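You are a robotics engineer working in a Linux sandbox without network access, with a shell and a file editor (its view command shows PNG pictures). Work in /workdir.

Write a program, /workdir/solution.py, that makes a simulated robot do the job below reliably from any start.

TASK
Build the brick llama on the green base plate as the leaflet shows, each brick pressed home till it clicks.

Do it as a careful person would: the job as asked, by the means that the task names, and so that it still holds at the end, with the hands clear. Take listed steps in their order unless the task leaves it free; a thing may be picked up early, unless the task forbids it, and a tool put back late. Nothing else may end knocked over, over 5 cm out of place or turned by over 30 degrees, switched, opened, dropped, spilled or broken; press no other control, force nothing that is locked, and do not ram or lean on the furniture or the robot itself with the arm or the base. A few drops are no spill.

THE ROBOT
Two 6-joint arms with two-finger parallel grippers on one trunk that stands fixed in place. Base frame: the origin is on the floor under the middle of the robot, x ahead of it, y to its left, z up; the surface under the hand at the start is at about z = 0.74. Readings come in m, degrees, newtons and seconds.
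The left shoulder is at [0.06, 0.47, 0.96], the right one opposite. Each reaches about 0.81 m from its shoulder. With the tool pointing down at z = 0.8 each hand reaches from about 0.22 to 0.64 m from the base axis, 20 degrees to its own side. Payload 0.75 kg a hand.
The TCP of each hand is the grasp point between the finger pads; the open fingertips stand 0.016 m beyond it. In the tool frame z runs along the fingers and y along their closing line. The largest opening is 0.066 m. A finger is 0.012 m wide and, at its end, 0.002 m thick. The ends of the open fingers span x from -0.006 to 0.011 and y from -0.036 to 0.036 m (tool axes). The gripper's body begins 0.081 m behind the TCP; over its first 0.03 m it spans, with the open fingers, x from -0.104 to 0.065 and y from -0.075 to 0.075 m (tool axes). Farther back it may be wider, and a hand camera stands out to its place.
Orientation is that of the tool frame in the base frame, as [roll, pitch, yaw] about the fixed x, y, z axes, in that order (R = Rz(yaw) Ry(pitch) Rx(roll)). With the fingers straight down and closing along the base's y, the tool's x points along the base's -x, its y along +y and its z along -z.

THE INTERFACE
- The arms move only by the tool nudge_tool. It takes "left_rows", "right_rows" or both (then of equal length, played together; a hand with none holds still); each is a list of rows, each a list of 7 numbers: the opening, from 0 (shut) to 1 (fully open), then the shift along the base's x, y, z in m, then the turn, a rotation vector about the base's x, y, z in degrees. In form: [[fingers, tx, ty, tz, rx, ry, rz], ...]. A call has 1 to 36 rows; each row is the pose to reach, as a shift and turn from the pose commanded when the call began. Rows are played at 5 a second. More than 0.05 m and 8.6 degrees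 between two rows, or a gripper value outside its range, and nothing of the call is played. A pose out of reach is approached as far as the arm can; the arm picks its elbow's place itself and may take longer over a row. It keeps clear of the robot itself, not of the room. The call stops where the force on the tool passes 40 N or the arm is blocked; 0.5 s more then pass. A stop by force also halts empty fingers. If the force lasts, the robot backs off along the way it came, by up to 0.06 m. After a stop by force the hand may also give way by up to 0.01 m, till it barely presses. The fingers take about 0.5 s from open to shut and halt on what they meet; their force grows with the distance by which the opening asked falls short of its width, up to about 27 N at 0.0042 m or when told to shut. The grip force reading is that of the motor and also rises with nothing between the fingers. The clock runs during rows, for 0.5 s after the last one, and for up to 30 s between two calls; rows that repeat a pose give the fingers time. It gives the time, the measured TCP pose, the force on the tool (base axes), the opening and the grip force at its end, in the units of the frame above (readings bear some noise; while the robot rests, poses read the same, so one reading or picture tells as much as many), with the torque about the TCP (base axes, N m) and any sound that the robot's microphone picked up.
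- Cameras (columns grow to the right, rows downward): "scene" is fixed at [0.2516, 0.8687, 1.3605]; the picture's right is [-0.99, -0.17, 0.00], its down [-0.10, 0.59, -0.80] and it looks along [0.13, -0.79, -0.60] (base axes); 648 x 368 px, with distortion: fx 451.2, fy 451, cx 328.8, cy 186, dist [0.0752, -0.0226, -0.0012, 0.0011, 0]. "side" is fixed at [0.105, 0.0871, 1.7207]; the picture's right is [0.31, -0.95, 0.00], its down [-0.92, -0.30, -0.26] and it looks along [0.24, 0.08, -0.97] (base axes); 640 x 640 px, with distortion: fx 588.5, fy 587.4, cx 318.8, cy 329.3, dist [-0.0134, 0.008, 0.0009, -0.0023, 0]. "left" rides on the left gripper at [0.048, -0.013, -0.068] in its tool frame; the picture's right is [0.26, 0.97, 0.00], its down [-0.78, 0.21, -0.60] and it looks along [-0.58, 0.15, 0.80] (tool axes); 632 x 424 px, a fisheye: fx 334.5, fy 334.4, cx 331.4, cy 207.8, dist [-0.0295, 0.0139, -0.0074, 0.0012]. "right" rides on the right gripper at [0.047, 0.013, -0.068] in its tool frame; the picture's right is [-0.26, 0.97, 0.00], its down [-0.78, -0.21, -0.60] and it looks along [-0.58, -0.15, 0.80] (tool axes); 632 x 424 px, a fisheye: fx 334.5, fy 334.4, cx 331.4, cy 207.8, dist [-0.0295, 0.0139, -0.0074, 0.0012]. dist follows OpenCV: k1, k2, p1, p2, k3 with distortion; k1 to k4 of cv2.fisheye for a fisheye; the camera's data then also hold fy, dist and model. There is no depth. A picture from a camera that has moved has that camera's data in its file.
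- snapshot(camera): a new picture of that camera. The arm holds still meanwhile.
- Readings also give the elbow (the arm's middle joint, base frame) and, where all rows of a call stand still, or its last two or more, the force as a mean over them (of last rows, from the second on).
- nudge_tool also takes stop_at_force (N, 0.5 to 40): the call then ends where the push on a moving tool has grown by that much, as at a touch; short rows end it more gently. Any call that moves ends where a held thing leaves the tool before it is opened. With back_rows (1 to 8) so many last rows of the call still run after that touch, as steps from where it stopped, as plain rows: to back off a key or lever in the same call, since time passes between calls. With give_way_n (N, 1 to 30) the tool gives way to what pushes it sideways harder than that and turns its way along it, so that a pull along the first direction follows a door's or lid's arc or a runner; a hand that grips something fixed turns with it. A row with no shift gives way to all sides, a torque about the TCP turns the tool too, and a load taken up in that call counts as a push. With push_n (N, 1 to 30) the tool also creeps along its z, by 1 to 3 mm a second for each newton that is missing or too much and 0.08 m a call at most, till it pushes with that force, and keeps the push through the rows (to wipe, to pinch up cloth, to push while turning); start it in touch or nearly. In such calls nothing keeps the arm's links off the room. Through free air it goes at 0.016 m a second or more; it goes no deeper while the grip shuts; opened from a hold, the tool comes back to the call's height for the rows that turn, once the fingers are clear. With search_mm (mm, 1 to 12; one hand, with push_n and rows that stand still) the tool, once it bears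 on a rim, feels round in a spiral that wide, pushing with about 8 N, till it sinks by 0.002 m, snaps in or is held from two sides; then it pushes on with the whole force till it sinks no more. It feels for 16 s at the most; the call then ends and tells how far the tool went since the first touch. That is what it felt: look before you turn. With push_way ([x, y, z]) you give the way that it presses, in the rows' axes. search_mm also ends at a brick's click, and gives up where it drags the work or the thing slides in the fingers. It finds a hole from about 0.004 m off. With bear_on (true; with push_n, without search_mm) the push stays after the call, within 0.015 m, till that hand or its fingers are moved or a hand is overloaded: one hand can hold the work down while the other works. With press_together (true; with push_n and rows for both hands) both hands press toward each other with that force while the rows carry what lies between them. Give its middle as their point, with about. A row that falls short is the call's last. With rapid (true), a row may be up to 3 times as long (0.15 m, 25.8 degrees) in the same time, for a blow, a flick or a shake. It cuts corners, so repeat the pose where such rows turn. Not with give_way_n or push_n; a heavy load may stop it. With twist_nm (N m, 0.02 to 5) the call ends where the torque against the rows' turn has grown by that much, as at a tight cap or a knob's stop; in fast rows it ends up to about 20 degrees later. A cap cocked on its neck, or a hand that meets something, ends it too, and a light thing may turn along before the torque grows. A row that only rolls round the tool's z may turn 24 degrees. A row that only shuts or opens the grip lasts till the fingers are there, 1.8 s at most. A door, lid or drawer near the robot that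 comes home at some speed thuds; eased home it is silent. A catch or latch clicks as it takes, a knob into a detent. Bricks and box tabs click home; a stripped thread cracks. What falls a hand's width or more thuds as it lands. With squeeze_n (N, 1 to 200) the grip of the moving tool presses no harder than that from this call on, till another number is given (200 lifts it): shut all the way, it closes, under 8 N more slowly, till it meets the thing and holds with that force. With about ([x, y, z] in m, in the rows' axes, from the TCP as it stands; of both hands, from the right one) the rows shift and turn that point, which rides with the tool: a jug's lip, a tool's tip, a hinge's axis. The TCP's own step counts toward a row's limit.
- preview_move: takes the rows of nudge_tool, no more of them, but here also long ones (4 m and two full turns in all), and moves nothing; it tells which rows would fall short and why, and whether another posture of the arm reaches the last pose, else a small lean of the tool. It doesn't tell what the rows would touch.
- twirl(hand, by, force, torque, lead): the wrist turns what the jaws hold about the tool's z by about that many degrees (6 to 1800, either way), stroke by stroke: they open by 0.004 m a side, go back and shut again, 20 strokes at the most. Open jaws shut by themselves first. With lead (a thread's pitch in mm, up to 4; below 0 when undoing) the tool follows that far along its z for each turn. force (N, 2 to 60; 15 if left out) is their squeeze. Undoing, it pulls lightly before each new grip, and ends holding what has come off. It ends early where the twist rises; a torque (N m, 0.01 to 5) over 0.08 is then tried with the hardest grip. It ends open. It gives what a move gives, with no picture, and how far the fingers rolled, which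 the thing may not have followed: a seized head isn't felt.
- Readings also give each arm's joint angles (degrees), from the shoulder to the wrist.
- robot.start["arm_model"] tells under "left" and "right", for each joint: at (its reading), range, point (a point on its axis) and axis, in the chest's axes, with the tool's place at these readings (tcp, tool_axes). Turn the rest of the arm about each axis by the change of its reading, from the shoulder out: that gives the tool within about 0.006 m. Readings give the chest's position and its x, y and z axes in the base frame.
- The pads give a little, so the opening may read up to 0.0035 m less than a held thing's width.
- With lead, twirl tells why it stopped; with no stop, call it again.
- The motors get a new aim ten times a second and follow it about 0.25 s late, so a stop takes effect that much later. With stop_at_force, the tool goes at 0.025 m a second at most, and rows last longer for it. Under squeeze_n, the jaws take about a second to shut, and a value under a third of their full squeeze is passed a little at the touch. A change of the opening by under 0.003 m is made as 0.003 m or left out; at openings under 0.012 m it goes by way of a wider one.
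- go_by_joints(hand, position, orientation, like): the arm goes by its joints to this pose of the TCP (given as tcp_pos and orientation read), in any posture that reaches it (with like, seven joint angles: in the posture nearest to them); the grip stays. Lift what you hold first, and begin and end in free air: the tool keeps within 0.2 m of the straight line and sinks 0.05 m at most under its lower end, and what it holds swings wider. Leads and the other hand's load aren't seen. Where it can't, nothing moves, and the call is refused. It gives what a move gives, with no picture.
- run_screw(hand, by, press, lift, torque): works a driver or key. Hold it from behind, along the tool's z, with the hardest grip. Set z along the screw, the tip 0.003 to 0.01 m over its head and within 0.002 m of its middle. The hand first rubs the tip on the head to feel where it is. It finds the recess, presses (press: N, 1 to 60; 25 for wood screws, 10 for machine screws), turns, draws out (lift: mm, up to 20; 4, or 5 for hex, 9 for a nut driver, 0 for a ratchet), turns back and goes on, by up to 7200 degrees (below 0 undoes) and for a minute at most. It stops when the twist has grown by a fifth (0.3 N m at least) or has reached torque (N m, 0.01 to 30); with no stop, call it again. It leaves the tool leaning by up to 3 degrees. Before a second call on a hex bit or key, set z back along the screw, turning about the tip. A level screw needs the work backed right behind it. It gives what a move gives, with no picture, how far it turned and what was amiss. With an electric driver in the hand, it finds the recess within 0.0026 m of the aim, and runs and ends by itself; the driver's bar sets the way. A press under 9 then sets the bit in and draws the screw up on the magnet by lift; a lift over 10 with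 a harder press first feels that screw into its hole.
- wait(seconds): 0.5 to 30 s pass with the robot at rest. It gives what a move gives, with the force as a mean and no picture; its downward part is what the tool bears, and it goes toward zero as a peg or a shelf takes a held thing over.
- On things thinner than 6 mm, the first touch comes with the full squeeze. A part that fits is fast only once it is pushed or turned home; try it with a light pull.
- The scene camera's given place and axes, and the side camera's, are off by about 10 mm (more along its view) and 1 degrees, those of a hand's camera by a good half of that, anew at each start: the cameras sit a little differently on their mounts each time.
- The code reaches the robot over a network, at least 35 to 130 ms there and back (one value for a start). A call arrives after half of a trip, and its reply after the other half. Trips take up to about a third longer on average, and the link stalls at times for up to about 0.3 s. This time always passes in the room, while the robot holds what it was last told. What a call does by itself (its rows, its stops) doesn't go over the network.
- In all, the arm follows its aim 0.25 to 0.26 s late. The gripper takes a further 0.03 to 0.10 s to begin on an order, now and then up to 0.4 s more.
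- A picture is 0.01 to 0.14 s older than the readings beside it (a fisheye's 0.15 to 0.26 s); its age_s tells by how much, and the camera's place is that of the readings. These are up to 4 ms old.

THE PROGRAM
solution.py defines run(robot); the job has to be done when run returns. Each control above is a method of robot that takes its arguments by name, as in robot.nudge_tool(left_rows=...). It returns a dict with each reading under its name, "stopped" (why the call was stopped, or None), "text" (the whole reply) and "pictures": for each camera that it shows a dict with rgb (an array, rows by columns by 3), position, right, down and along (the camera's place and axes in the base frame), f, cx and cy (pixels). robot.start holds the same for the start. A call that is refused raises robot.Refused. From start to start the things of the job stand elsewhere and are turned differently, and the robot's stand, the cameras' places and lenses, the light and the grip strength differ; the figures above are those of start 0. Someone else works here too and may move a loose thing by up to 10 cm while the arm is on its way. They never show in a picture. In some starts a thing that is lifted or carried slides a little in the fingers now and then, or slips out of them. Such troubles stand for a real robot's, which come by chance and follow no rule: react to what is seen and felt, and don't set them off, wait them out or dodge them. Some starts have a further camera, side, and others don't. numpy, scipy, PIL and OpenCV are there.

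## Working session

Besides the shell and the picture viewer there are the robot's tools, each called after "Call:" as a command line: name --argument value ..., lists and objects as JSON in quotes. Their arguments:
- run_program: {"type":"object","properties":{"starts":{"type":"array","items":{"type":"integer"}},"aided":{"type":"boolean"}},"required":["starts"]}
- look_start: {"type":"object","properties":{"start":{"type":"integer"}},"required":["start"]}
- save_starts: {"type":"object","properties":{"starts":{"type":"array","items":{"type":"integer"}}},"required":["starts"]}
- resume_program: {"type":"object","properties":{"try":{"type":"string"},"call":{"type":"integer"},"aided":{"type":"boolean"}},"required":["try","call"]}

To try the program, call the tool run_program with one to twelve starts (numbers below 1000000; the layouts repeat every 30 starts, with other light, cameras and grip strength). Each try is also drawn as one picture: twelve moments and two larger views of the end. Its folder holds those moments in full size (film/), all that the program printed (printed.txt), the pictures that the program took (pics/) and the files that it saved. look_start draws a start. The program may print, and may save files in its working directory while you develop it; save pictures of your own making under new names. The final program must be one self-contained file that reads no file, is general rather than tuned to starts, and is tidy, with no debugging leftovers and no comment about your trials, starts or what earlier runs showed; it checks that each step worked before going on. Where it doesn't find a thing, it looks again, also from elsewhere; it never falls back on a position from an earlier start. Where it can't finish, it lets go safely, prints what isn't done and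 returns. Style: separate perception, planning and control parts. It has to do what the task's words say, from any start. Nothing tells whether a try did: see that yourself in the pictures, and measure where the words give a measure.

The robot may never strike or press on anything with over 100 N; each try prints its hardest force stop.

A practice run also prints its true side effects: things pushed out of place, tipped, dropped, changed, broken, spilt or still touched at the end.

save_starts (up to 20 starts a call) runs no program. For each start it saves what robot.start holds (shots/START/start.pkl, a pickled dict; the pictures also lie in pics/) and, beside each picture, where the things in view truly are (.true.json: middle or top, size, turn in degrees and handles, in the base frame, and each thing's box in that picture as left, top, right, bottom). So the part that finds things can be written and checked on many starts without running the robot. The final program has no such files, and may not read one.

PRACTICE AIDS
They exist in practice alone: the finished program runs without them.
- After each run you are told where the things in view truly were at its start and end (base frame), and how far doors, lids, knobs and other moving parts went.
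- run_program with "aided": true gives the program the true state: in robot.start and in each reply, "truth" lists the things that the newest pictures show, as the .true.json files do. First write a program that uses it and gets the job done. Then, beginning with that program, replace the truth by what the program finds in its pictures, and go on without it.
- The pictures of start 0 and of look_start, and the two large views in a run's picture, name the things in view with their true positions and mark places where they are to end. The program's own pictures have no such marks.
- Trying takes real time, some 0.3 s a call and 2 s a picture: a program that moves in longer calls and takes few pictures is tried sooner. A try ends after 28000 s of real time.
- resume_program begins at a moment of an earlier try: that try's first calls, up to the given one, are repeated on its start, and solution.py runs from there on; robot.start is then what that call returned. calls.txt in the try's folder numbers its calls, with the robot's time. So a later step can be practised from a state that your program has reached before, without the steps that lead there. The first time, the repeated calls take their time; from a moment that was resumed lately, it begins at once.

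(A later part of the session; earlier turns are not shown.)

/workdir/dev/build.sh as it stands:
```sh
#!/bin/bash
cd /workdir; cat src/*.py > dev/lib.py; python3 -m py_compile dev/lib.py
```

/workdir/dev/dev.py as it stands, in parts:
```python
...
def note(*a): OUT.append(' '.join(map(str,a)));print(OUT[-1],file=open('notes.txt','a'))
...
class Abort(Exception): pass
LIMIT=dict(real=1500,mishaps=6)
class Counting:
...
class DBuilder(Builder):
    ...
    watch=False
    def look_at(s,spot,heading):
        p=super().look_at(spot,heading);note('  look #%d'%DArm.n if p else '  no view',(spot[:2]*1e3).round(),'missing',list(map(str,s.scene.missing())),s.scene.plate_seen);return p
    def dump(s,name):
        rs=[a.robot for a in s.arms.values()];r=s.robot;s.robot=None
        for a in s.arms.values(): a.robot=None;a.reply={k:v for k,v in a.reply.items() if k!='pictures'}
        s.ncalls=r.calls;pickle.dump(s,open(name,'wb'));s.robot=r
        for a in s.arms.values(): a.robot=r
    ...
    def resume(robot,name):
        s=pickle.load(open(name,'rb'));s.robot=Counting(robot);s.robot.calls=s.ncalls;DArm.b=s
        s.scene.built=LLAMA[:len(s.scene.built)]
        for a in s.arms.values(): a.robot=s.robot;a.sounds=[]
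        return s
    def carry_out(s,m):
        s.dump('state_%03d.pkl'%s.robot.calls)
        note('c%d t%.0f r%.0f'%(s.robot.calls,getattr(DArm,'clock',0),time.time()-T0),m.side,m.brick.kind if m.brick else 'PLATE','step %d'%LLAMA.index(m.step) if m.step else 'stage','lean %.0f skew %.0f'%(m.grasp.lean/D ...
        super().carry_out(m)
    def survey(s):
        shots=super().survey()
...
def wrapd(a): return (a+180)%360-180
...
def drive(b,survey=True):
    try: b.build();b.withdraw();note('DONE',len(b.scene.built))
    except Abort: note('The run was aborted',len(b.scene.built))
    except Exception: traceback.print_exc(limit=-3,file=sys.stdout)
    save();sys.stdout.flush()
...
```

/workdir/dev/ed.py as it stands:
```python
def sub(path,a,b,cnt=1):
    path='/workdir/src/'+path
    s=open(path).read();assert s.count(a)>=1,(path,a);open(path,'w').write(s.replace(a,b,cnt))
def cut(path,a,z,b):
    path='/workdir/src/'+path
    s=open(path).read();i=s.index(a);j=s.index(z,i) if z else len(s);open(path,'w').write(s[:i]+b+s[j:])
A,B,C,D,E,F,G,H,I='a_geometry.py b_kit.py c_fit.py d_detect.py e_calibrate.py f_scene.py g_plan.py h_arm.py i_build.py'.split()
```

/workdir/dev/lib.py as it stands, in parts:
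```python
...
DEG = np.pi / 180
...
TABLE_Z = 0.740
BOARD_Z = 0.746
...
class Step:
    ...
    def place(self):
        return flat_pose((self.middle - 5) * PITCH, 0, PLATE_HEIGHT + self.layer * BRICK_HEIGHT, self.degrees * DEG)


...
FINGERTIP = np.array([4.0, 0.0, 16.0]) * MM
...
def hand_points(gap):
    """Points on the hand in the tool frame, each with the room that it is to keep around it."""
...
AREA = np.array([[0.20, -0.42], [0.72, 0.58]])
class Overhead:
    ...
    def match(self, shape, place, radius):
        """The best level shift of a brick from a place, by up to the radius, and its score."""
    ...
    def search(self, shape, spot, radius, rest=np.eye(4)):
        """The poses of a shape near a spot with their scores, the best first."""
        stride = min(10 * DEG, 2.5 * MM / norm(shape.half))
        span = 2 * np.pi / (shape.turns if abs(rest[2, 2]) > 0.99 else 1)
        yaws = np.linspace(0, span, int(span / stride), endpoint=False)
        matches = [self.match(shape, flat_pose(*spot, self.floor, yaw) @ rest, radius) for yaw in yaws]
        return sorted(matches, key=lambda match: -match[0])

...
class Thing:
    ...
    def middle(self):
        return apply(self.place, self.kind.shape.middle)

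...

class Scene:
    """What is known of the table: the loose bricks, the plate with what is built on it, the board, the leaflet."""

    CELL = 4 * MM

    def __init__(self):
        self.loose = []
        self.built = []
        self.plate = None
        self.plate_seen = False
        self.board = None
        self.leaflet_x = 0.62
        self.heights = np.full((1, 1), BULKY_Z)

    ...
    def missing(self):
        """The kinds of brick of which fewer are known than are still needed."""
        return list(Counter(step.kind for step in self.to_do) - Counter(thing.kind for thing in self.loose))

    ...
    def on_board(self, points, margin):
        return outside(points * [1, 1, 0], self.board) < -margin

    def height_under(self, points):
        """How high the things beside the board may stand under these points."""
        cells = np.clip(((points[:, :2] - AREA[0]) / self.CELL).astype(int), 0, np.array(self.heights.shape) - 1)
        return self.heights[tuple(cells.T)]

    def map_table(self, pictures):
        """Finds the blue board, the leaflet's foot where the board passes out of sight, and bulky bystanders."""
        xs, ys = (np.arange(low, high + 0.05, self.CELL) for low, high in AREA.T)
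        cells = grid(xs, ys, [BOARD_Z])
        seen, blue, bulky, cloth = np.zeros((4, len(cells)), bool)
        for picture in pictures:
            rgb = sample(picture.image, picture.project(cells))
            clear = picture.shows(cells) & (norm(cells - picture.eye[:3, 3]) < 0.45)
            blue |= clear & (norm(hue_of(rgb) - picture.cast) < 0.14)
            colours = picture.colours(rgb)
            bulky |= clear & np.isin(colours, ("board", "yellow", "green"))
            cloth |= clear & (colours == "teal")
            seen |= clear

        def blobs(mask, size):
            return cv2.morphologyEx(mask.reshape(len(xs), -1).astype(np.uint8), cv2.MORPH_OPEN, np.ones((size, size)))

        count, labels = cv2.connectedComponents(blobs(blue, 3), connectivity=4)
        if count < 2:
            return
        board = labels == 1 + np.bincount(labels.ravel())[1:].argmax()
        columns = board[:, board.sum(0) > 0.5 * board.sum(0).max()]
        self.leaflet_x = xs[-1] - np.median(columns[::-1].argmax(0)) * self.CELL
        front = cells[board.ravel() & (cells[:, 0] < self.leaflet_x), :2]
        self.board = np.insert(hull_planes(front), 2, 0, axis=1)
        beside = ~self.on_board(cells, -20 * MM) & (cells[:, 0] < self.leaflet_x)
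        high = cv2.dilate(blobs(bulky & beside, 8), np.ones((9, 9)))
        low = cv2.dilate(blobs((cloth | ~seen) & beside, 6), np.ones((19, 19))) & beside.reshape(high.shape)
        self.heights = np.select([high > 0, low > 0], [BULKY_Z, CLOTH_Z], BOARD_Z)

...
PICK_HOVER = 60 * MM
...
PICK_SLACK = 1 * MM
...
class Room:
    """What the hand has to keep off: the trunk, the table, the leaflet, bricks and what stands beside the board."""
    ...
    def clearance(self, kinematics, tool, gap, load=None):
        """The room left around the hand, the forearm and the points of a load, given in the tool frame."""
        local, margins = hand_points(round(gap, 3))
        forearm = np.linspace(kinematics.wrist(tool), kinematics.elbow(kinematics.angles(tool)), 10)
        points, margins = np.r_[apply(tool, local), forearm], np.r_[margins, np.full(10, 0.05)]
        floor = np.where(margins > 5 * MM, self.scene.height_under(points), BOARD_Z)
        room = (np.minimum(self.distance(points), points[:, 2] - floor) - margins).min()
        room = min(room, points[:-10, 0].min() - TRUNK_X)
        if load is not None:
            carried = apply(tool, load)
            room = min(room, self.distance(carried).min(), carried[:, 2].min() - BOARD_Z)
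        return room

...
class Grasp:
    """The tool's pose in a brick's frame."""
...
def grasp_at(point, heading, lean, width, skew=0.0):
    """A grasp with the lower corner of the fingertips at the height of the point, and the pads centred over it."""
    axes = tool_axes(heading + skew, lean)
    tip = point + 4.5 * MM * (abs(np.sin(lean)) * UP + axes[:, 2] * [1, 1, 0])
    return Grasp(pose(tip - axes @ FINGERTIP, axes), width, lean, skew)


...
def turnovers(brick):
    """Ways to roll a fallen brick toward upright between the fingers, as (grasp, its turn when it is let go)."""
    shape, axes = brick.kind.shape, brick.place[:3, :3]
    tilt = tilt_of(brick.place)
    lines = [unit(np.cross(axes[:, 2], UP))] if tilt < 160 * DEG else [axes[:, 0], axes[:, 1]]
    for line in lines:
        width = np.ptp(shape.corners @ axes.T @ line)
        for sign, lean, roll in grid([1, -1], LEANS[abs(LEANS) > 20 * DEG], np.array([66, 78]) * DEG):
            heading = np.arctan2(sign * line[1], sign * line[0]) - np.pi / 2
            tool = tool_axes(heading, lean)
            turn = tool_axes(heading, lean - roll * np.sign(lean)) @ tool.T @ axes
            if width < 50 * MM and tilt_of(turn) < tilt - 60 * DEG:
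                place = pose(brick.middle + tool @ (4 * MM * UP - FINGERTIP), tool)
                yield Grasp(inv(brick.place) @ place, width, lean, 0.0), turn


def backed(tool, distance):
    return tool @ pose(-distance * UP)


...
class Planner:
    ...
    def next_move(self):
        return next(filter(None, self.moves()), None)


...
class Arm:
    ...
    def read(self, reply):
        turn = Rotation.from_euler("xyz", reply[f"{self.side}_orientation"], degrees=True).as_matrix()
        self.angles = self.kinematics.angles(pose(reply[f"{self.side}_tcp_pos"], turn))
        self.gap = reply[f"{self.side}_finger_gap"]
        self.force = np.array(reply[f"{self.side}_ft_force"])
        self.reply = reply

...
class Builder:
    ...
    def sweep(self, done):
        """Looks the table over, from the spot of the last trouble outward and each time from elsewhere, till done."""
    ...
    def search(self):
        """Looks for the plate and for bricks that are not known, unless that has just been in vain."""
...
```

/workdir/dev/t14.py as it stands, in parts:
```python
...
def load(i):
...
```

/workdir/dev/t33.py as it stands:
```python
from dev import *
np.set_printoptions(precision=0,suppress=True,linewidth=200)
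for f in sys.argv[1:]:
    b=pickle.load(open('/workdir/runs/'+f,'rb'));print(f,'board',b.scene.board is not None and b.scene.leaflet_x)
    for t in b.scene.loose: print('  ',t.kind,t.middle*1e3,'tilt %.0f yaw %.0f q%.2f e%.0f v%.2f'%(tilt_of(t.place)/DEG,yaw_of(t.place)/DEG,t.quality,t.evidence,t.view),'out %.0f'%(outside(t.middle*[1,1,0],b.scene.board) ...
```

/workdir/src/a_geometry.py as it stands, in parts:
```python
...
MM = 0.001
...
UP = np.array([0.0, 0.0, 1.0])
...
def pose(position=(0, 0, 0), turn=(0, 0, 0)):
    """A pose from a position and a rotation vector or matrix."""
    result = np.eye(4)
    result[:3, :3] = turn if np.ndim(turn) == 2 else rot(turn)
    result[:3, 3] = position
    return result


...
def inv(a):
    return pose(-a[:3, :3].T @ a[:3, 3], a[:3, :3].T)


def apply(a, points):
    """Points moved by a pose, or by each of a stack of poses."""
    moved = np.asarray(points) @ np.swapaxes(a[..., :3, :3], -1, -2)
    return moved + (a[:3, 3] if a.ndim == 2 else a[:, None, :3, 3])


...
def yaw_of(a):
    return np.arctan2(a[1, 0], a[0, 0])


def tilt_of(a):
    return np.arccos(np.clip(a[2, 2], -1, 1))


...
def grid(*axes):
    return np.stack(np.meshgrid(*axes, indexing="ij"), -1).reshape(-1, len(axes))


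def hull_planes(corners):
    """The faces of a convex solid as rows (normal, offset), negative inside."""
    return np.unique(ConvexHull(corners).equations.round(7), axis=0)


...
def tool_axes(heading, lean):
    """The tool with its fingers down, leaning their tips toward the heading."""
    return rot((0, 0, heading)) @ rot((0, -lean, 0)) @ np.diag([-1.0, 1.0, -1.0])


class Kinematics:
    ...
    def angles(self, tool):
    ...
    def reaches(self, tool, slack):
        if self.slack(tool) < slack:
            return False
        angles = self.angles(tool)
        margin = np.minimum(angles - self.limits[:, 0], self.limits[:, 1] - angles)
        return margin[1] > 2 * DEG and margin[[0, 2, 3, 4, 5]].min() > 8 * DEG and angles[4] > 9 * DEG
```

Call:
run_program --starts '[13,5]'

```text
start 13: the program ran to its end; ended at 1217 s after 473 calls; force stops 0; side effects: none; picture: runs/031_start13/film.png
truly, at the start (base frame, m): green base plate middle [0.361, 0.072, 0.751], turned -28.0 degrees; brown two-by-two brick middle [0.308, -0.067, 0.758], turned -55.0 degrees; brown two-by-two brick middle [0.381, -0.062, 0.758], turned 32.0 degrees; white two-by-two brick middle [0.506, -0.016, 0.758], turned -36.0 degrees; white two-by-two brick middle [0.283, -0.199, 0.758], turned -157.0 degrees; white two-by-six brick middle [0.531, 0.279, 0.758], turned 39.0 degrees; white two-by-two sloped brick middle [0.339, 0.31, 0.755], turned -90.0 degrees; red two-by-two brick middle [0.482, 0.1, 0.758], turned -122.0 degrees; white two-by-three brick middle [0.458, -0.137, 0.758], turned -68.0 degrees; yellow round brick middle [0.563, -0.152, 0.758], turned -111.0 degrees; pink two-by-two brick middle [0.369, 0.258, 0.758], turned 83.0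 degrees; white two-by-two brick middle [0.398, -0.115, 0.758], turned -3.0 degrees; beige two-by-three brick middle [0.546, 0.079, 0.758], turned -95.0 degrees; white two-by-two sloped brick middle [0.559, 0.198, 0.758], turned -39.0 degrees; brown one-by-two brick middle [0.287, 0.318, 0.748], turned 148.0 degrees; tennis ball middle [0.465, 0.427, 0.778], turned 124.0 degrees
truly, at the end (base frame, m): green base plate middle [0.36, 0.073, 0.751], turned -27.0 degrees; brown two-by-two brick middle [0.345, 0.081, 0.764], turned -27.0 degrees; brown two-by-two brick middle [0.402, 0.051, 0.764], turned 63.0 degrees; white two-by-two brick middle [0.331, 0.088, 0.86], turned -27.0 degrees; white two-by-two brick middle [0.402, 0.051, 0.783], turned 153.0 degrees; white two-by-six brick middle [0.374, 0.066, 0.803], turned -27.0 degrees; white two-by-two sloped brick middle [0.402, 0.051, 0.822], turned -27.0 degrees; red two-by-two brick middle [0.374, 0.066, 0.822], turned -117.0 degrees; white two-by-three brick middle [0.338, 0.084, 0.822], turned 153.0 degrees; yellow round brick middle [0.374, 0.066, 0.841], turned -117.0 degrees; pink two-by-two brick middle [0.331, 0.088, 0.841], turned 63.0 degrees; white two-by-two brick middle [0.345, 0.081, 0.783], turned -27.0 degrees; beige two-by-three brick middle [0.324, 0.091, 0.879], turned 153.0 degrees; white two-by-two sloped brick middle [0.559, 0.198, 0.758], turned -39.0 degrees; brown one-by-two brick middle [0.287, 0.318, 0.748], turned 148.0 degrees; folded teal t-shirt middle [0.455, -0.34, 0.771], turned -89.0 degrees
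moves 13 pics 161 pops 0 looks 85 real 1502
The run was aborted 12

start 5: the program ran to its end; ended at 793 s after 349 calls; force stops 0; side effects: none; picture: runs/031_start5/film.png
truly, at the start (base frame, m): green base plate middle [0.418, 0.088, 0.751], turned 180.0 degrees; brown two-by-two brick middle [0.568, 0.161, 0.758], turned 61.0 degrees; brown two-by-two brick middle [0.467, 0.205, 0.758], turned 67.0 degrees; white two-by-two brick middle [0.5, 0.016, 0.758], turned 109.0 degrees; white two-by-two brick middle [0.403, 0.166, 0.758], turned -135.0 degrees; white two-by-six brick middle [0.554, 0.342, 0.758], turned 88.0 degrees; white two-by-two sloped brick middle [0.644, 0.114, 0.758], turned -174.0 degrees; red two-by-two brick middle [0.355, 0.42, 0.755], turned 38.0 degrees; white two-by-three brick middle [0.423, -0.052, 0.758], turned -58.0 degrees; yellow round brick middle [0.326, 0.158, 0.758], turned -135.0 degrees; pink two-by-two brick middle [0.426, 0.408, 0.756], turned 31.0 degrees; white two-by-two brick middle [0.612, 0.339, 0.758], turned -132.0 degrees; beige two-by-three brick middle [0.348, -0.119, 0.755], turned -61.0 degrees; white two-by-two sloped brick middle [0.371, 0.245, 0.758], turned -153.0 degrees; brown one-by-two brick middle [0.32, 0.295, 0.758], turned -116.0 degrees; tennis ball middle [0.487, 0.537, 0.778], turned 88.0 degrees
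truly, at the end (base frame, m): green base plate middle [0.418, 0.088, 0.751], turned -179.0 degrees; brown two-by-two brick middle [0.466, 0.089, 0.764], turned 91.0 degrees; brown two-by-two brick middle [0.402, 0.088, 0.764], turned 1.0 degrees; white two-by-two brick middle [0.386, 0.088, 0.86], turned -89.0 degrees; white two-by-two brick middle [0.466, 0.089, 0.783], turned -89.0 degrees; white two-by-six brick middle [0.434, 0.088, 0.803], turned -179.0 degrees; white two-by-two sloped brick middle [0.37, 0.087, 0.898], turned -179.0 degrees; red two-by-two brick middle [0.434, 0.088, 0.822], turned -89.0 degrees; white two-by-three brick middle [0.394, 0.088, 0.822], turned -179.0 degrees; yellow round brick middle [0.434, 0.088, 0.841], turned -179.0 degrees; pink two-by-two brick middle [0.386, 0.087, 0.841], turned -89.0 degrees; white two-by-two brick middle [0.402, 0.088, 0.783], turned -179.0 degrees; beige two-by-three brick middle [0.378, 0.087, 0.879], turned -179.0 degrees; white two-by-two sloped brick middle [0.466, 0.089, 0.822], turned 1.0 degrees; brown one-by-two brick middle [0.393, 0.088, 0.899], turned -89.0 degrees; tennis ball middle [0.487, 0.537, 0.778], turned 88.0 degrees
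moves 19 pics 96 pops 1 looks 6 real 1040
DONE 14
```

```bash
cd /workdir; cat > dev/dig.py <<'E'
import sys,re
# compact view of notes.txt: one line per move
out=[];cur=''
for l in open('/workdir/runs/%s/notes.txt'%sys.argv[1]):
    l=l.rstrip()
    if l.startswith('cal'): continue
    m=re.match(r'  #(\d+) (\S+) (\S+) (\S+) (\S+) (\S+) (\S+) q(\d+) pl ?(.*)',l)
    if m:
        x,y,z=map(float,m.group(2,3,4))
        cur+=' |' if z>6 else ' (%.1f,%.1f,%.1f)'%(x,y,z)
        if int(m.group(8))<45: cur+='q'+m.group(8)
        if m.group(9): cur+='{#%s pl %s}'%(m.group(1),m.group(9))
    elif l.startswith('    press'): cur+=' p'+l.split()[1]
    elif 'heard' in l: cur+=' '+('' if ' press ' in l else l.split()[1]+':')+re.search("heard: ([^']*)",l).group(1).replace('click','C').replace('pop','POP')+(' '+l[l.index('['):][:150] if 'stopped' in l else '')
    elif l.startswith('  look'): cur+=' L'+l.split()[1][1:]
    elif re.match(r'c\d',l):
        out.append(cur);cur=re.sub(r' t\d+| skew 0|\.(?=[ \]])|(?<=\[) +','',l).replace('left','l').replace('right','r').replace('  ',' ')
    elif l.startswith('    '): cur+=' <'+l.strip()[:170]+'>'
    else: out.append(cur);cur=l[:150]
print('\n'.join(o for o in out+[cur] if o))
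E
python3 dev/dig.py 031_start5; python3 dev/dig.py 031_start13
```

```text
misfit 0.86 leaflet 0.716 missing ['red 2x2'] n 14 plate (array([418.67,  86.57, 745.61]), np.float64(179.6002373516083)) L1 L2 L3 L4
c42 r236 l brown 2x2 step 0 lean 0 [469 203] -> [403 87] head -90 | (-0.6,0.8,4.3) (-0.0,0.0,3.1) C p18 (0.2,-0.1,0.4)
c61 r281 l brown 2x2 step 1 lean 8 [569 158] -> [466 87] head -0 | (-0.9,0.6,4.3) (-1.7,0.5,4.4){#15 pl 1.1 -1.0 0.2 -0.0 -0.0 0.2} (0.0,0.1,3.6) C p18 (-0.0,0.1,0.1)
c82 r333 l white 2x2 step 2 lean 0 [404 165] -> [465 88] head -0 | (0.1,0.1,3.7) C p18 (0.2,0.0,0.3)
c99 r372 l white 2x2 step 3 lean 0 [614 337] -> [401 88] head -90 | (-1.1,-0.4,4.5) (-0.0,-0.0,3.6) C p18 (0.1,-0.1,0.2)
c119 r423 l white 2x6 step 4 lean 0 [556 340] -> [433 88] head 0 | (0.2,0.1,4.3) C p29 (0.3,-0.1,0.8)
c136 r460 l red 2x2 step 5 lean 0 [357 417] -> [433 88] head -90 <held #35 q0.68 moved 1.2 1.8 1.1 0.9 -1.2 0.3> | (-0.0,0.0,2.9) C p18 (0.1,0.1,-0.2)
c153 r503 l white slope step 6 lean 0 [373 244] -> [465 88] head 0 | (-0.8,0.7,4.8) (-0.6,-0.3,3.9) p18 (-0.8,-0.1,1.1) p23 (-0.9,-0.1,1.0) C p28 (-0.4,-0.1,0.3)
c176 r560 l white 2x3 step 7 lean 16 [423 -53] -> [393 87] head -180 | (-0.7,1.2,4.8) (1.0,-0.6,4.6) (-0.5,-0.2,3.7) C p18 (-0.2,-0.2,0.3)
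c197 r612 l yellow round step 8 lean 0 [327 157] -> [435 87] head -89 | (-0.1,-0.2,3.6) C p18 (-0.0,-0.2,0.3)
c214 r655 l pink 2x2 step 9 lean 0 [428 403] -> [387 87] head -89 | (-0.7,0.3,4.2) p18 (-0.5,0.3,4.0) POP p23 (-0.4,0.3,3.9) C, C p28 (0.2,-0.0,-0.2)
c235 r708 r white 2x2 stage lean 35 skew 20 [500 15] -> [350 -15] head 140
c246 r741 l white 2x2 step 10 lean 0 [350 -15] -> [387 87] head -89
c249 r754 l white 2x2 step 10 lean 0 [340 -7] -> [387 87] head -89 | (0.1,0.1,3.4) C p18 (0.2,-0.0,-0.0)
c266 r795 r beige 2x3 stage lean 0 [348 -119] -> [350 -15] head -90
c278 r837 l beige 2x3 step 11 lean 0 [350 -15] -> [378 86] head 1 |{#78 pl 0.8 -1.1 -2.0 -0.0 -0.1 -0.1} (0.8,0.1,3.6){#79 pl -0.6 0.9 1.6 0.1 -0.2 0.2} C p18 (0.7,0.1,0.2)
c296 r889 l brown 1x2 step 12 lean 0 [321 294] -> [394 87] head 1 | (0.1,0.1,3.1) C p13 (0.1,0.1,-0.2)
c313 r936 l white slope stage lean 40 skew -20 [645 111] -> [530 180] head -110
c323 r969 l white slope step 13 lean 0 [530 180] -> [370 86] head 1
c325 r974 l white slope step 13 lean 0 [533 180] -> [370 86] head 1 | (-0.2,1.3,4.3) (-0.0,-0.1,3.6) C p18 (0.1,-0.1,-0.0) L95 L96
DONE 14
misfit 1.22 leaflet 0.660 missing ['brown 1x2'] n 13 plate (array([357.78,  72.11, 745.66]), np.float64(152.63616096832098)) L1 L2 L3 L4
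c42 r252 l brown 2x2 step 0 lean 8 [306 -67] -> [344 79] head -27 <held #6 q0.71 moved -0.1 -0.3 -3.2 0.4 0.8 -0.2> | (-0.1,0.2,3.5) C p18 (0.0,0.1,0.3)
c59 r294 l brown 2x2 step 1 lean 16 [379 -61] -> [400 51] head -27 | (-0.0,0.2,3.8) C p18 (-0.1,0.1,0.2)
c76 r336 r white 2x2 step 2 lean 16 [283 -199] -> [400 52] head 63 | (0.2,0.3,3.7) C p18 (0.2,0.3,0.3)
c94 r390 r white 2x2 step 3 lean 16 [396 -113] -> [343 80] head 63 | (0.1,0.2,3.8) C p18 (0.1,0.4,0.3)
c111 r432 l white 2x6 step 4 lean 0 [526 280] -> [371 65] head -27 | (-0.9,0.6,4.4) (0.1,-0.0,3.6) C p29 (0.3,-0.1,0.1)
c131 r484 l red 2x2 step 5 lean 0 [479 101] -> [371 65] head -27 | (-0.7,0.2,3.9) C p18 (-0.1,-0.1,-0.3)
c149 r527 l white slope step 6 lean 0 [335 307] -> [399 51] head -27 | (0.2,1.3,4.2) (-0.1,0.7,4.5) p18 (-0.1,0.5,4.5) p23 (-0.1,0.7,4.3) p28 (-0.0,0.7,4.0) (0.9,0.3,4.3) (-0.1,0.2,4.0) C p18 (-0.3,-0.0,0.0)
c179 r601 r white 2x3 stage lean 0 [457 -136] -> [335 -30] head -30
c190 r637 l white 2x3 step 7 lean 8 [335 -30] -> [335 83] head -27 | (0.9,0.1,4.2) p18 (0.1,-0.0,0.2) C p23 (0.1,-0.0,0.1)
c210 r687 r yellow round step 8 lean 16 [562 -149] -> [370 66] head 63 | (0.1,0.2,3.6) C p18 (0.2,0.2,0.0)
c228 r730 l pink 2x2 step 9 lean 0 [364 259] -> [326 88] head -27 | (-0.1,0.1,3.5) C p18 (-0.1,-0.0,0.1)
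c246 r777 r white 2x2 step 10 lean 16 [503 -14] -> [326 88] head 63 | (1.0,-1.2,4.5) (-0.6,-0.0,4.3) p18 (-0.5,-0.3,4.2) p23 (-0.5,-0.3,4.2) p28 (-0.5,-0.3,4.2) (0.4,-0.2,4.2) C p18 (0.5,0.5,0.4)
c275 r865 l beige 2x3 step 11 lean -16 [542 81] -> [320 91] head -27 | (0.2,-0.0,3.8) p18 (-0.1,-0.1,0.1) C p23 (-0.2,-0.0,-0.2) L81 L82 L83 L84 L85 L86 L87 L88 L89 L90 L91 L92 L93 L94 L95 L96 L97 L98 L99 L100 L101 L102 L103 L104 L105 L106 L107 L108 L109 L110 L111 L112 L113 L114 L115 L116 L117 L118 L119 L120 L121 L122 L123 L124 L125 L126 L127 L128 L129 L130 L131 L132 L133 L134 L135 L136 L137 L138 L139 L140 L141 L142 L143 L144 L145 L146 L147 L148 L149 L150 L151 L152 L153 L154 L155 L156 L157 L158 L159 L160 L161
The run was aborted 12
```

```bash
cd /workdir/dev; python3 t33.py 031_start13/state_275.pkl; cat > t36.py <<'E'
from dev import *
b=pickle.load(open('/workdir/runs/031_start13/state_042.pkl','rb'));pl=b.planner
br=[t for t in b.scene.loose if t.kind.form=='1x2'][0];print(br.place,br.middle)
room=Room(b.scene,[br]);room0=Room(b.scene,b.scene.loose)
for g,turn in turnovers(br):
    T=br.place@g.tool;K=pl.arms['left']
    print('lean %.0f w %.0f head %.0f tiltafter %.0f'%(g.lean/DEG,g.width*1e3,wrapd(yaw_of(T)/DEG+180),tilt_of(turn)/DEG),[K.reaches(p,PICK_SLACK) for p in(T,backed(T,PICK_HOVER))],(K.angles(T)/DEG).round(),'%.0f %.0f'%(room.clearance(K,T,g.width+0.007)*1e3,room0.clearance(K,T,g.width+0.007)*1e3),'%.0f'%(apply(T,hand_points(0.04)[0])[:,0].min()*1e3),(apply(T,FINGERTIP)*1e3).round())
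E
python3 t36.py
```

```text
031_start13/state_275.pkl board 0.6600000000000005
   beige 2x3 [542.  81. 755.] tilt 0 yaw 85 q0.79 e103 v0.78 out -118
   brown 1x2 [281. 317. 747.] tilt 90 yaw 148 q0.69 e46 v0.93 out 20
   white slope [554. 200. 755.] tilt 0 yaw -38 q0.75 e64 v0.64 out -100
[[-0.86 -0.    0.51  0.28]
 [ 0.51  0.02  0.86  0.31]
 [-0.02  1.   -0.02  0.75]
 [ 0.    0.    0.    1.  ]] [0.28 0.32 0.75]
lean 24 w 32 head -121 tiltafter 25 [np.True_, np.True_] [-18. -59. 126. -42.  37. 140.] -1 -1 214 [280. 315. 747.]
lean 24 w 32 head -121 tiltafter 13 [np.True_, np.True_] [-18. -59. 126. -42.  37. 140.] -1 -1 214 [280. 315. 747.]
lean 30 w 32 head -121 tiltafter 25 [np.True_, np.True_] [-14. -56. 124. -46.  42. 148.] -2 -2 219 [280. 314. 747.]
lean 30 w 32 head -121 tiltafter 13 [np.True_, np.True_] [-14. -56. 124. -46.  42. 148.] -2 -2 219 [280. 314. 747.]
lean 35 w 32 head -121 tiltafter 25 [np.True_, np.True_] [-11. -54. 123. -48.  46. 152.] -2 -2 223 [280. 314. 747.]
lean 35 w 32 head -121 tiltafter 13 [np.True_, np.True_] [-11. -54. 123. -48.  46. 152.] -2 -2 223 [280. 314. 747.]
lean 40 w 32 head -121 tiltafter 25 [np.True_, np.True_] [ -8. -51. 122. -50.  50. 156.] -3 -2 228 [280. 314. 748.]
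lean 40 w 32 head -121 tiltafter 13 [np.True_, np.True_] [ -8. -51. 122. -50.  50. 156.] -3 -2 228 [280. 314. 748.]
lean 44 w 32 head -121 tiltafter 25 [np.True_, np.True_] [ -6. -49. 120. -51.  54. 159.] -4 -2 231 [280. 314. 748.]
lean 44 w 32 head -121 tiltafter 13 [np.True_, np.True_] [ -6. -49. 120. -51.  54. 159.] -4 -2 231 [280. 314. 748.]
lean 48 w 32 head -121 tiltafter 25 [np.True_, np.True_] [ -4. -46. 119. -52.  58. 161.] -6 -2 235 [280. 313. 748.]
lean 48 w 32 head -121 tiltafter 13 [np.True_, np.True_] [ -4. -46. 119. -52.  58. 161.] -6 -2 235 [280. 313. 748.]
lean -24 w 32 head 59 tiltafter 25 [np.True_, np.True_] [-16. -58. 125. -41.  37. -39.] -1 -1 218 [280. 315. 747.]
lean -24 w 32 head 59 tiltafter 13 [np.True_, np.True_] [-16. -58. 125. -41.  37. -39.] -1 -1 218 [280. 315. 747.]
lean -30 w 32 head 59 tiltafter 25 [np.True_, np.True_] [-12. -55. 124. -45.  42. -31.] -1 -1 223 [280. 314. 747.]
lean -30 w 32 head 59 tiltafter 13 [np.True_, np.True_] [-12. -55. 124. -45.  42. -31.] -1 -1 223 [280. 314. 747.]
lean -35 w 32 head 59 tiltafter 25 [np.True_, np.True_] [ -9. -53. 122. -48.  46. -27.] -9 -9 227 [280. 314. 747.]
lean -35 w 32 head 59 tiltafter 13 [np.True_, np.True_] [ -9. -53. 122. -48.  46. -27.] -9 -9 227 [280. 314. 747.]
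lean -40 w 32 head 59 tiltafter 25 [np.True_, np.True_] [ -7. -50. 121. -50.  50. -23.] -22 -22 231 [280. 314. 748.]
lean -40 w 32 head 59 tiltafter 13 [np.True_, np.True_] [ -7. -50. 121. -50.  50. -23.] -22 -22 231 [280. 314. 748.]
```

```bash
cd /workdir/dev; python3 - <<'E'
from ed import *
sub(G,'''        floor = np.where(margins > 5 * MM, self.scene.height_under(points), BOARD_Z)
''','''        ground = np.where(self.scene.on_board(points, -3 * MM), BOARD_Z, TABLE_Z)
        floor = np.where(margins > 5 * MM, self.scene.height_under(points), ground)
''')
sub(F,"        self.board = None\n","        self.board = board_planes(grid(*AREA.T))\n")
sub(F,"np.insert(hull_planes(front), 2, 0, axis=1)","board_planes(front)")
sub(F,'''class Scene:''','''def board_planes(points):
    """Upright planes round points that are given by x and y."""
    return np.insert(hull_planes(points), 2, 0, axis=1)


class Scene:''')
sub(G,'''            heading = np.arctan2(sign * line[1], sign * line[0]) - np.pi / 2
            tool = tool_axes(heading, lean)
            turn = tool_axes(heading, lean - roll * np.sign(lean)) @ tool.T @ axes
            if width < 50 * MM and tilt_of(turn) < tilt - 60 * DEG:
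                place = pose(brick.middle + tool @ (4 * MM * UP - FINGERTIP), tool)
                yield Grasp(inv(brick.place) @ place, width, lean, 0.0), turn
''','''            heading = np.arctan2(sign * line[1], sign * line[0]) - np.pi / 2
            grasp = grasp_at(point, heading, lean, width)
            turn = tool_axes(heading, lean - roll * np.sign(lean)) @ grasp.tool[:3, :3].T @ axes
            if width < 50 * MM and tilt_of(turn) < tilt - 60 * DEG:
                yield replace(grasp, tool=inv(brick.place) @ grasp.tool), turn
''')
sub(G,'''    for line in lines:
''','''    point = np.r_[brick.middle[:2], max(brick.middle[2] - 5 * MM, BOARD_Z + 3 * MM)]
    for line in lines:
''')
E
./build.sh; cat > t36.py <<'E'
from dev import *
b=pickle.load(open('/workdir/runs/031_start13/state_042.pkl','rb'));pl=b.planner
t0=time.time();m=pl.next_move();print(time.time()-t0,m.side,m.brick.kind,m.grasp.lean/DEG,m.goal,(m.goal@m.grasp.tool))
E
python3 t36.py; cat > res.sh <<'E'
#!/bin/bash
# res.sh RUN CALL [extra python]
cat > /workdir/solution.py <<EOF
import sys; sys.path.insert(0,'/workdir/dev')
from dev import *
def run(robot):
    b=DBuilder.resume(robot,'/workdir/runs/$1/state_$2.pkl')
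    ${3:-pass}
    drive(b)
EOF
E
chmod +x res.sh; ./res.sh 031_start13 042 "LIMIT['moves']=3"; python3 - <<'E'
s=open('dev.py').read()
s=s.replace("LIMIT=dict(real=1500,mishaps=6)","LIMIT=dict(real=1700,mishaps=6,moves=60,sweeps=4)")
s=s.replace("""        s.dump('state_%03d.pkl'%s.robot.calls)
""","""        s.dump('state_%03d.pkl'%s.robot.calls)
        LIMIT['moves']-=1
        if LIMIT['moves']<0: raise Abort()
""")
s=s.replace("    def look_at(s,","""    def sweep(s,done):
        s.dump('state_%03d.pkl'%s.robot.calls);note('sweep c%d'%s.robot.calls,'missing',list(map(str,s.scene.missing())),s.scene.plate_seen);LIMIT['sweeps']-=1
        if LIMIT['sweeps']<0: raise Abort()
        super().sweep(done)
    def look_at(s,""")
open('dev.py','w').write(s)
E
```

```text
0.6767356395721436 left brown 1x2 24.0 [[-0.53  0.77 -0.36  0.29]
 [-0.85 -0.48  0.22  0.22]
 [-0.01  0.42  0.91  0.75]
 [ 0.    0.    0.    1.  ]] [[-0.64  0.52 -0.57  0.3 ]
 [ 0.38  0.86  0.34  0.22]
 [ 0.67  0.   -0.74  0.77]
 [ 0.    0.    0.    1.  ]]
```

Call:
resume_program --try "031_start13" --call 42

```text
start 13: the program ran to its end; ended at 270 s after 41 calls; force stops 0; side effects: none; picture: runs/032_start13/film.png
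truly, at the start (base frame, m): green base plate middle [0.361, 0.072, 0.751], turned -28.0 degrees; brown two-by-two brick middle [0.308, -0.067, 0.758], turned -55.0 degrees; brown two-by-two brick middle [0.381, -0.062, 0.758], turned 32.0 degrees; white two-by-two brick middle [0.506, -0.016, 0.758], turned -36.0 degrees; white two-by-two brick middle [0.283, -0.199, 0.758], turned -157.0 degrees; white two-by-six brick middle [0.531, 0.279, 0.758], turned 39.0 degrees; white two-by-two sloped brick middle [0.339, 0.31, 0.755], turned -90.0 degrees; red two-by-two brick middle [0.482, 0.1, 0.758], turned -122.0 degrees; white two-by-three brick middle [0.458, -0.137, 0.758], turned -68.0 degrees; yellow round brick middle [0.563, -0.152, 0.758], turned -111.0 degrees; pink two-by-two brick middle [0.369, 0.258, 0.758], turned 83.0 degrees; white two-by-two brick middle [0.398, -0.115, 0.758], turned -3.0 degrees; beige two-by-three brick middle [0.546, 0.079, 0.758], turned -95.0 degrees; white two-by-two sloped brick middle [0.559, 0.198, 0.758], turned -39.0 degrees; brown one-by-two brick middle [0.287, 0.318, 0.748], turned 148.0 degrees; tennis ball middle [0.465, 0.427, 0.778], turned 124.0 degrees
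truly, at the end (base frame, m): green base plate middle [0.361, 0.072, 0.751], turned -28.0 degrees; brown two-by-two brick middle [0.347, 0.08, 0.764], turned 62.0 degrees; brown two-by-two brick middle [0.381, -0.062, 0.758], turned 32.0 degrees; white two-by-two brick middle [0.506, -0.016, 0.758], turned -36.0 degrees; white two-by-two brick middle [0.283, -0.199, 0.758], turned -157.0 degrees; white two-by-six brick middle [0.531, 0.279, 0.758], turned 39.0 degrees; white two-by-two sloped brick middle [0.339, 0.31, 0.755], turned -90.0 degrees; red two-by-two brick middle [0.482, 0.1, 0.758], turned -122.0 degrees; white two-by-three brick middle [0.458, -0.137, 0.758], turned -68.0 degrees; yellow round brick middle [0.563, -0.152, 0.758], turned -111.0 degrees; pink two-by-two brick middle [0.369, 0.258, 0.758], turned 83.0 degrees; white two-by-two brick middle [0.398, -0.115, 0.758], turned -3.0 degrees; beige two-by-three brick middle [0.546, 0.079, 0.758], turned -95.0 degrees; white two-by-two sloped brick middle [0.559, 0.198, 0.758], turned -39.0 degrees; brown one-by-two brick middle [0.3, 0.222, 0.758], turned -122.0 degrees; blue play board middle [0.565, 0.05, 0.743], turned -90.0 degrees
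moves 3 pics 11 pops 0 looks 1 real 251
Mishap: the brown 2x2 cannot be brought to its seat as it is held.
The run was aborted 1
```

```bash
cd /workdir && ls && wc -l src/*.py && cat dev/build.sh
```

```text
dev
pics
runs
shots
solution.py
src
start0
v
   205 src/a_geometry.py
   229 src/b_kit.py
   249 src/c_fit.py
   212 src/d_detect.py
    92 src/e_calibrate.py
   154 src/f_scene.py
   401 src/g_plan.py
   157 src/h_arm.py
   423 src/i_build.py
  2122 total
#!/bin/bash
cd /workdir; cat src/*.py > dev/lib.py; python3 -m py_compile dev/lib.py
```

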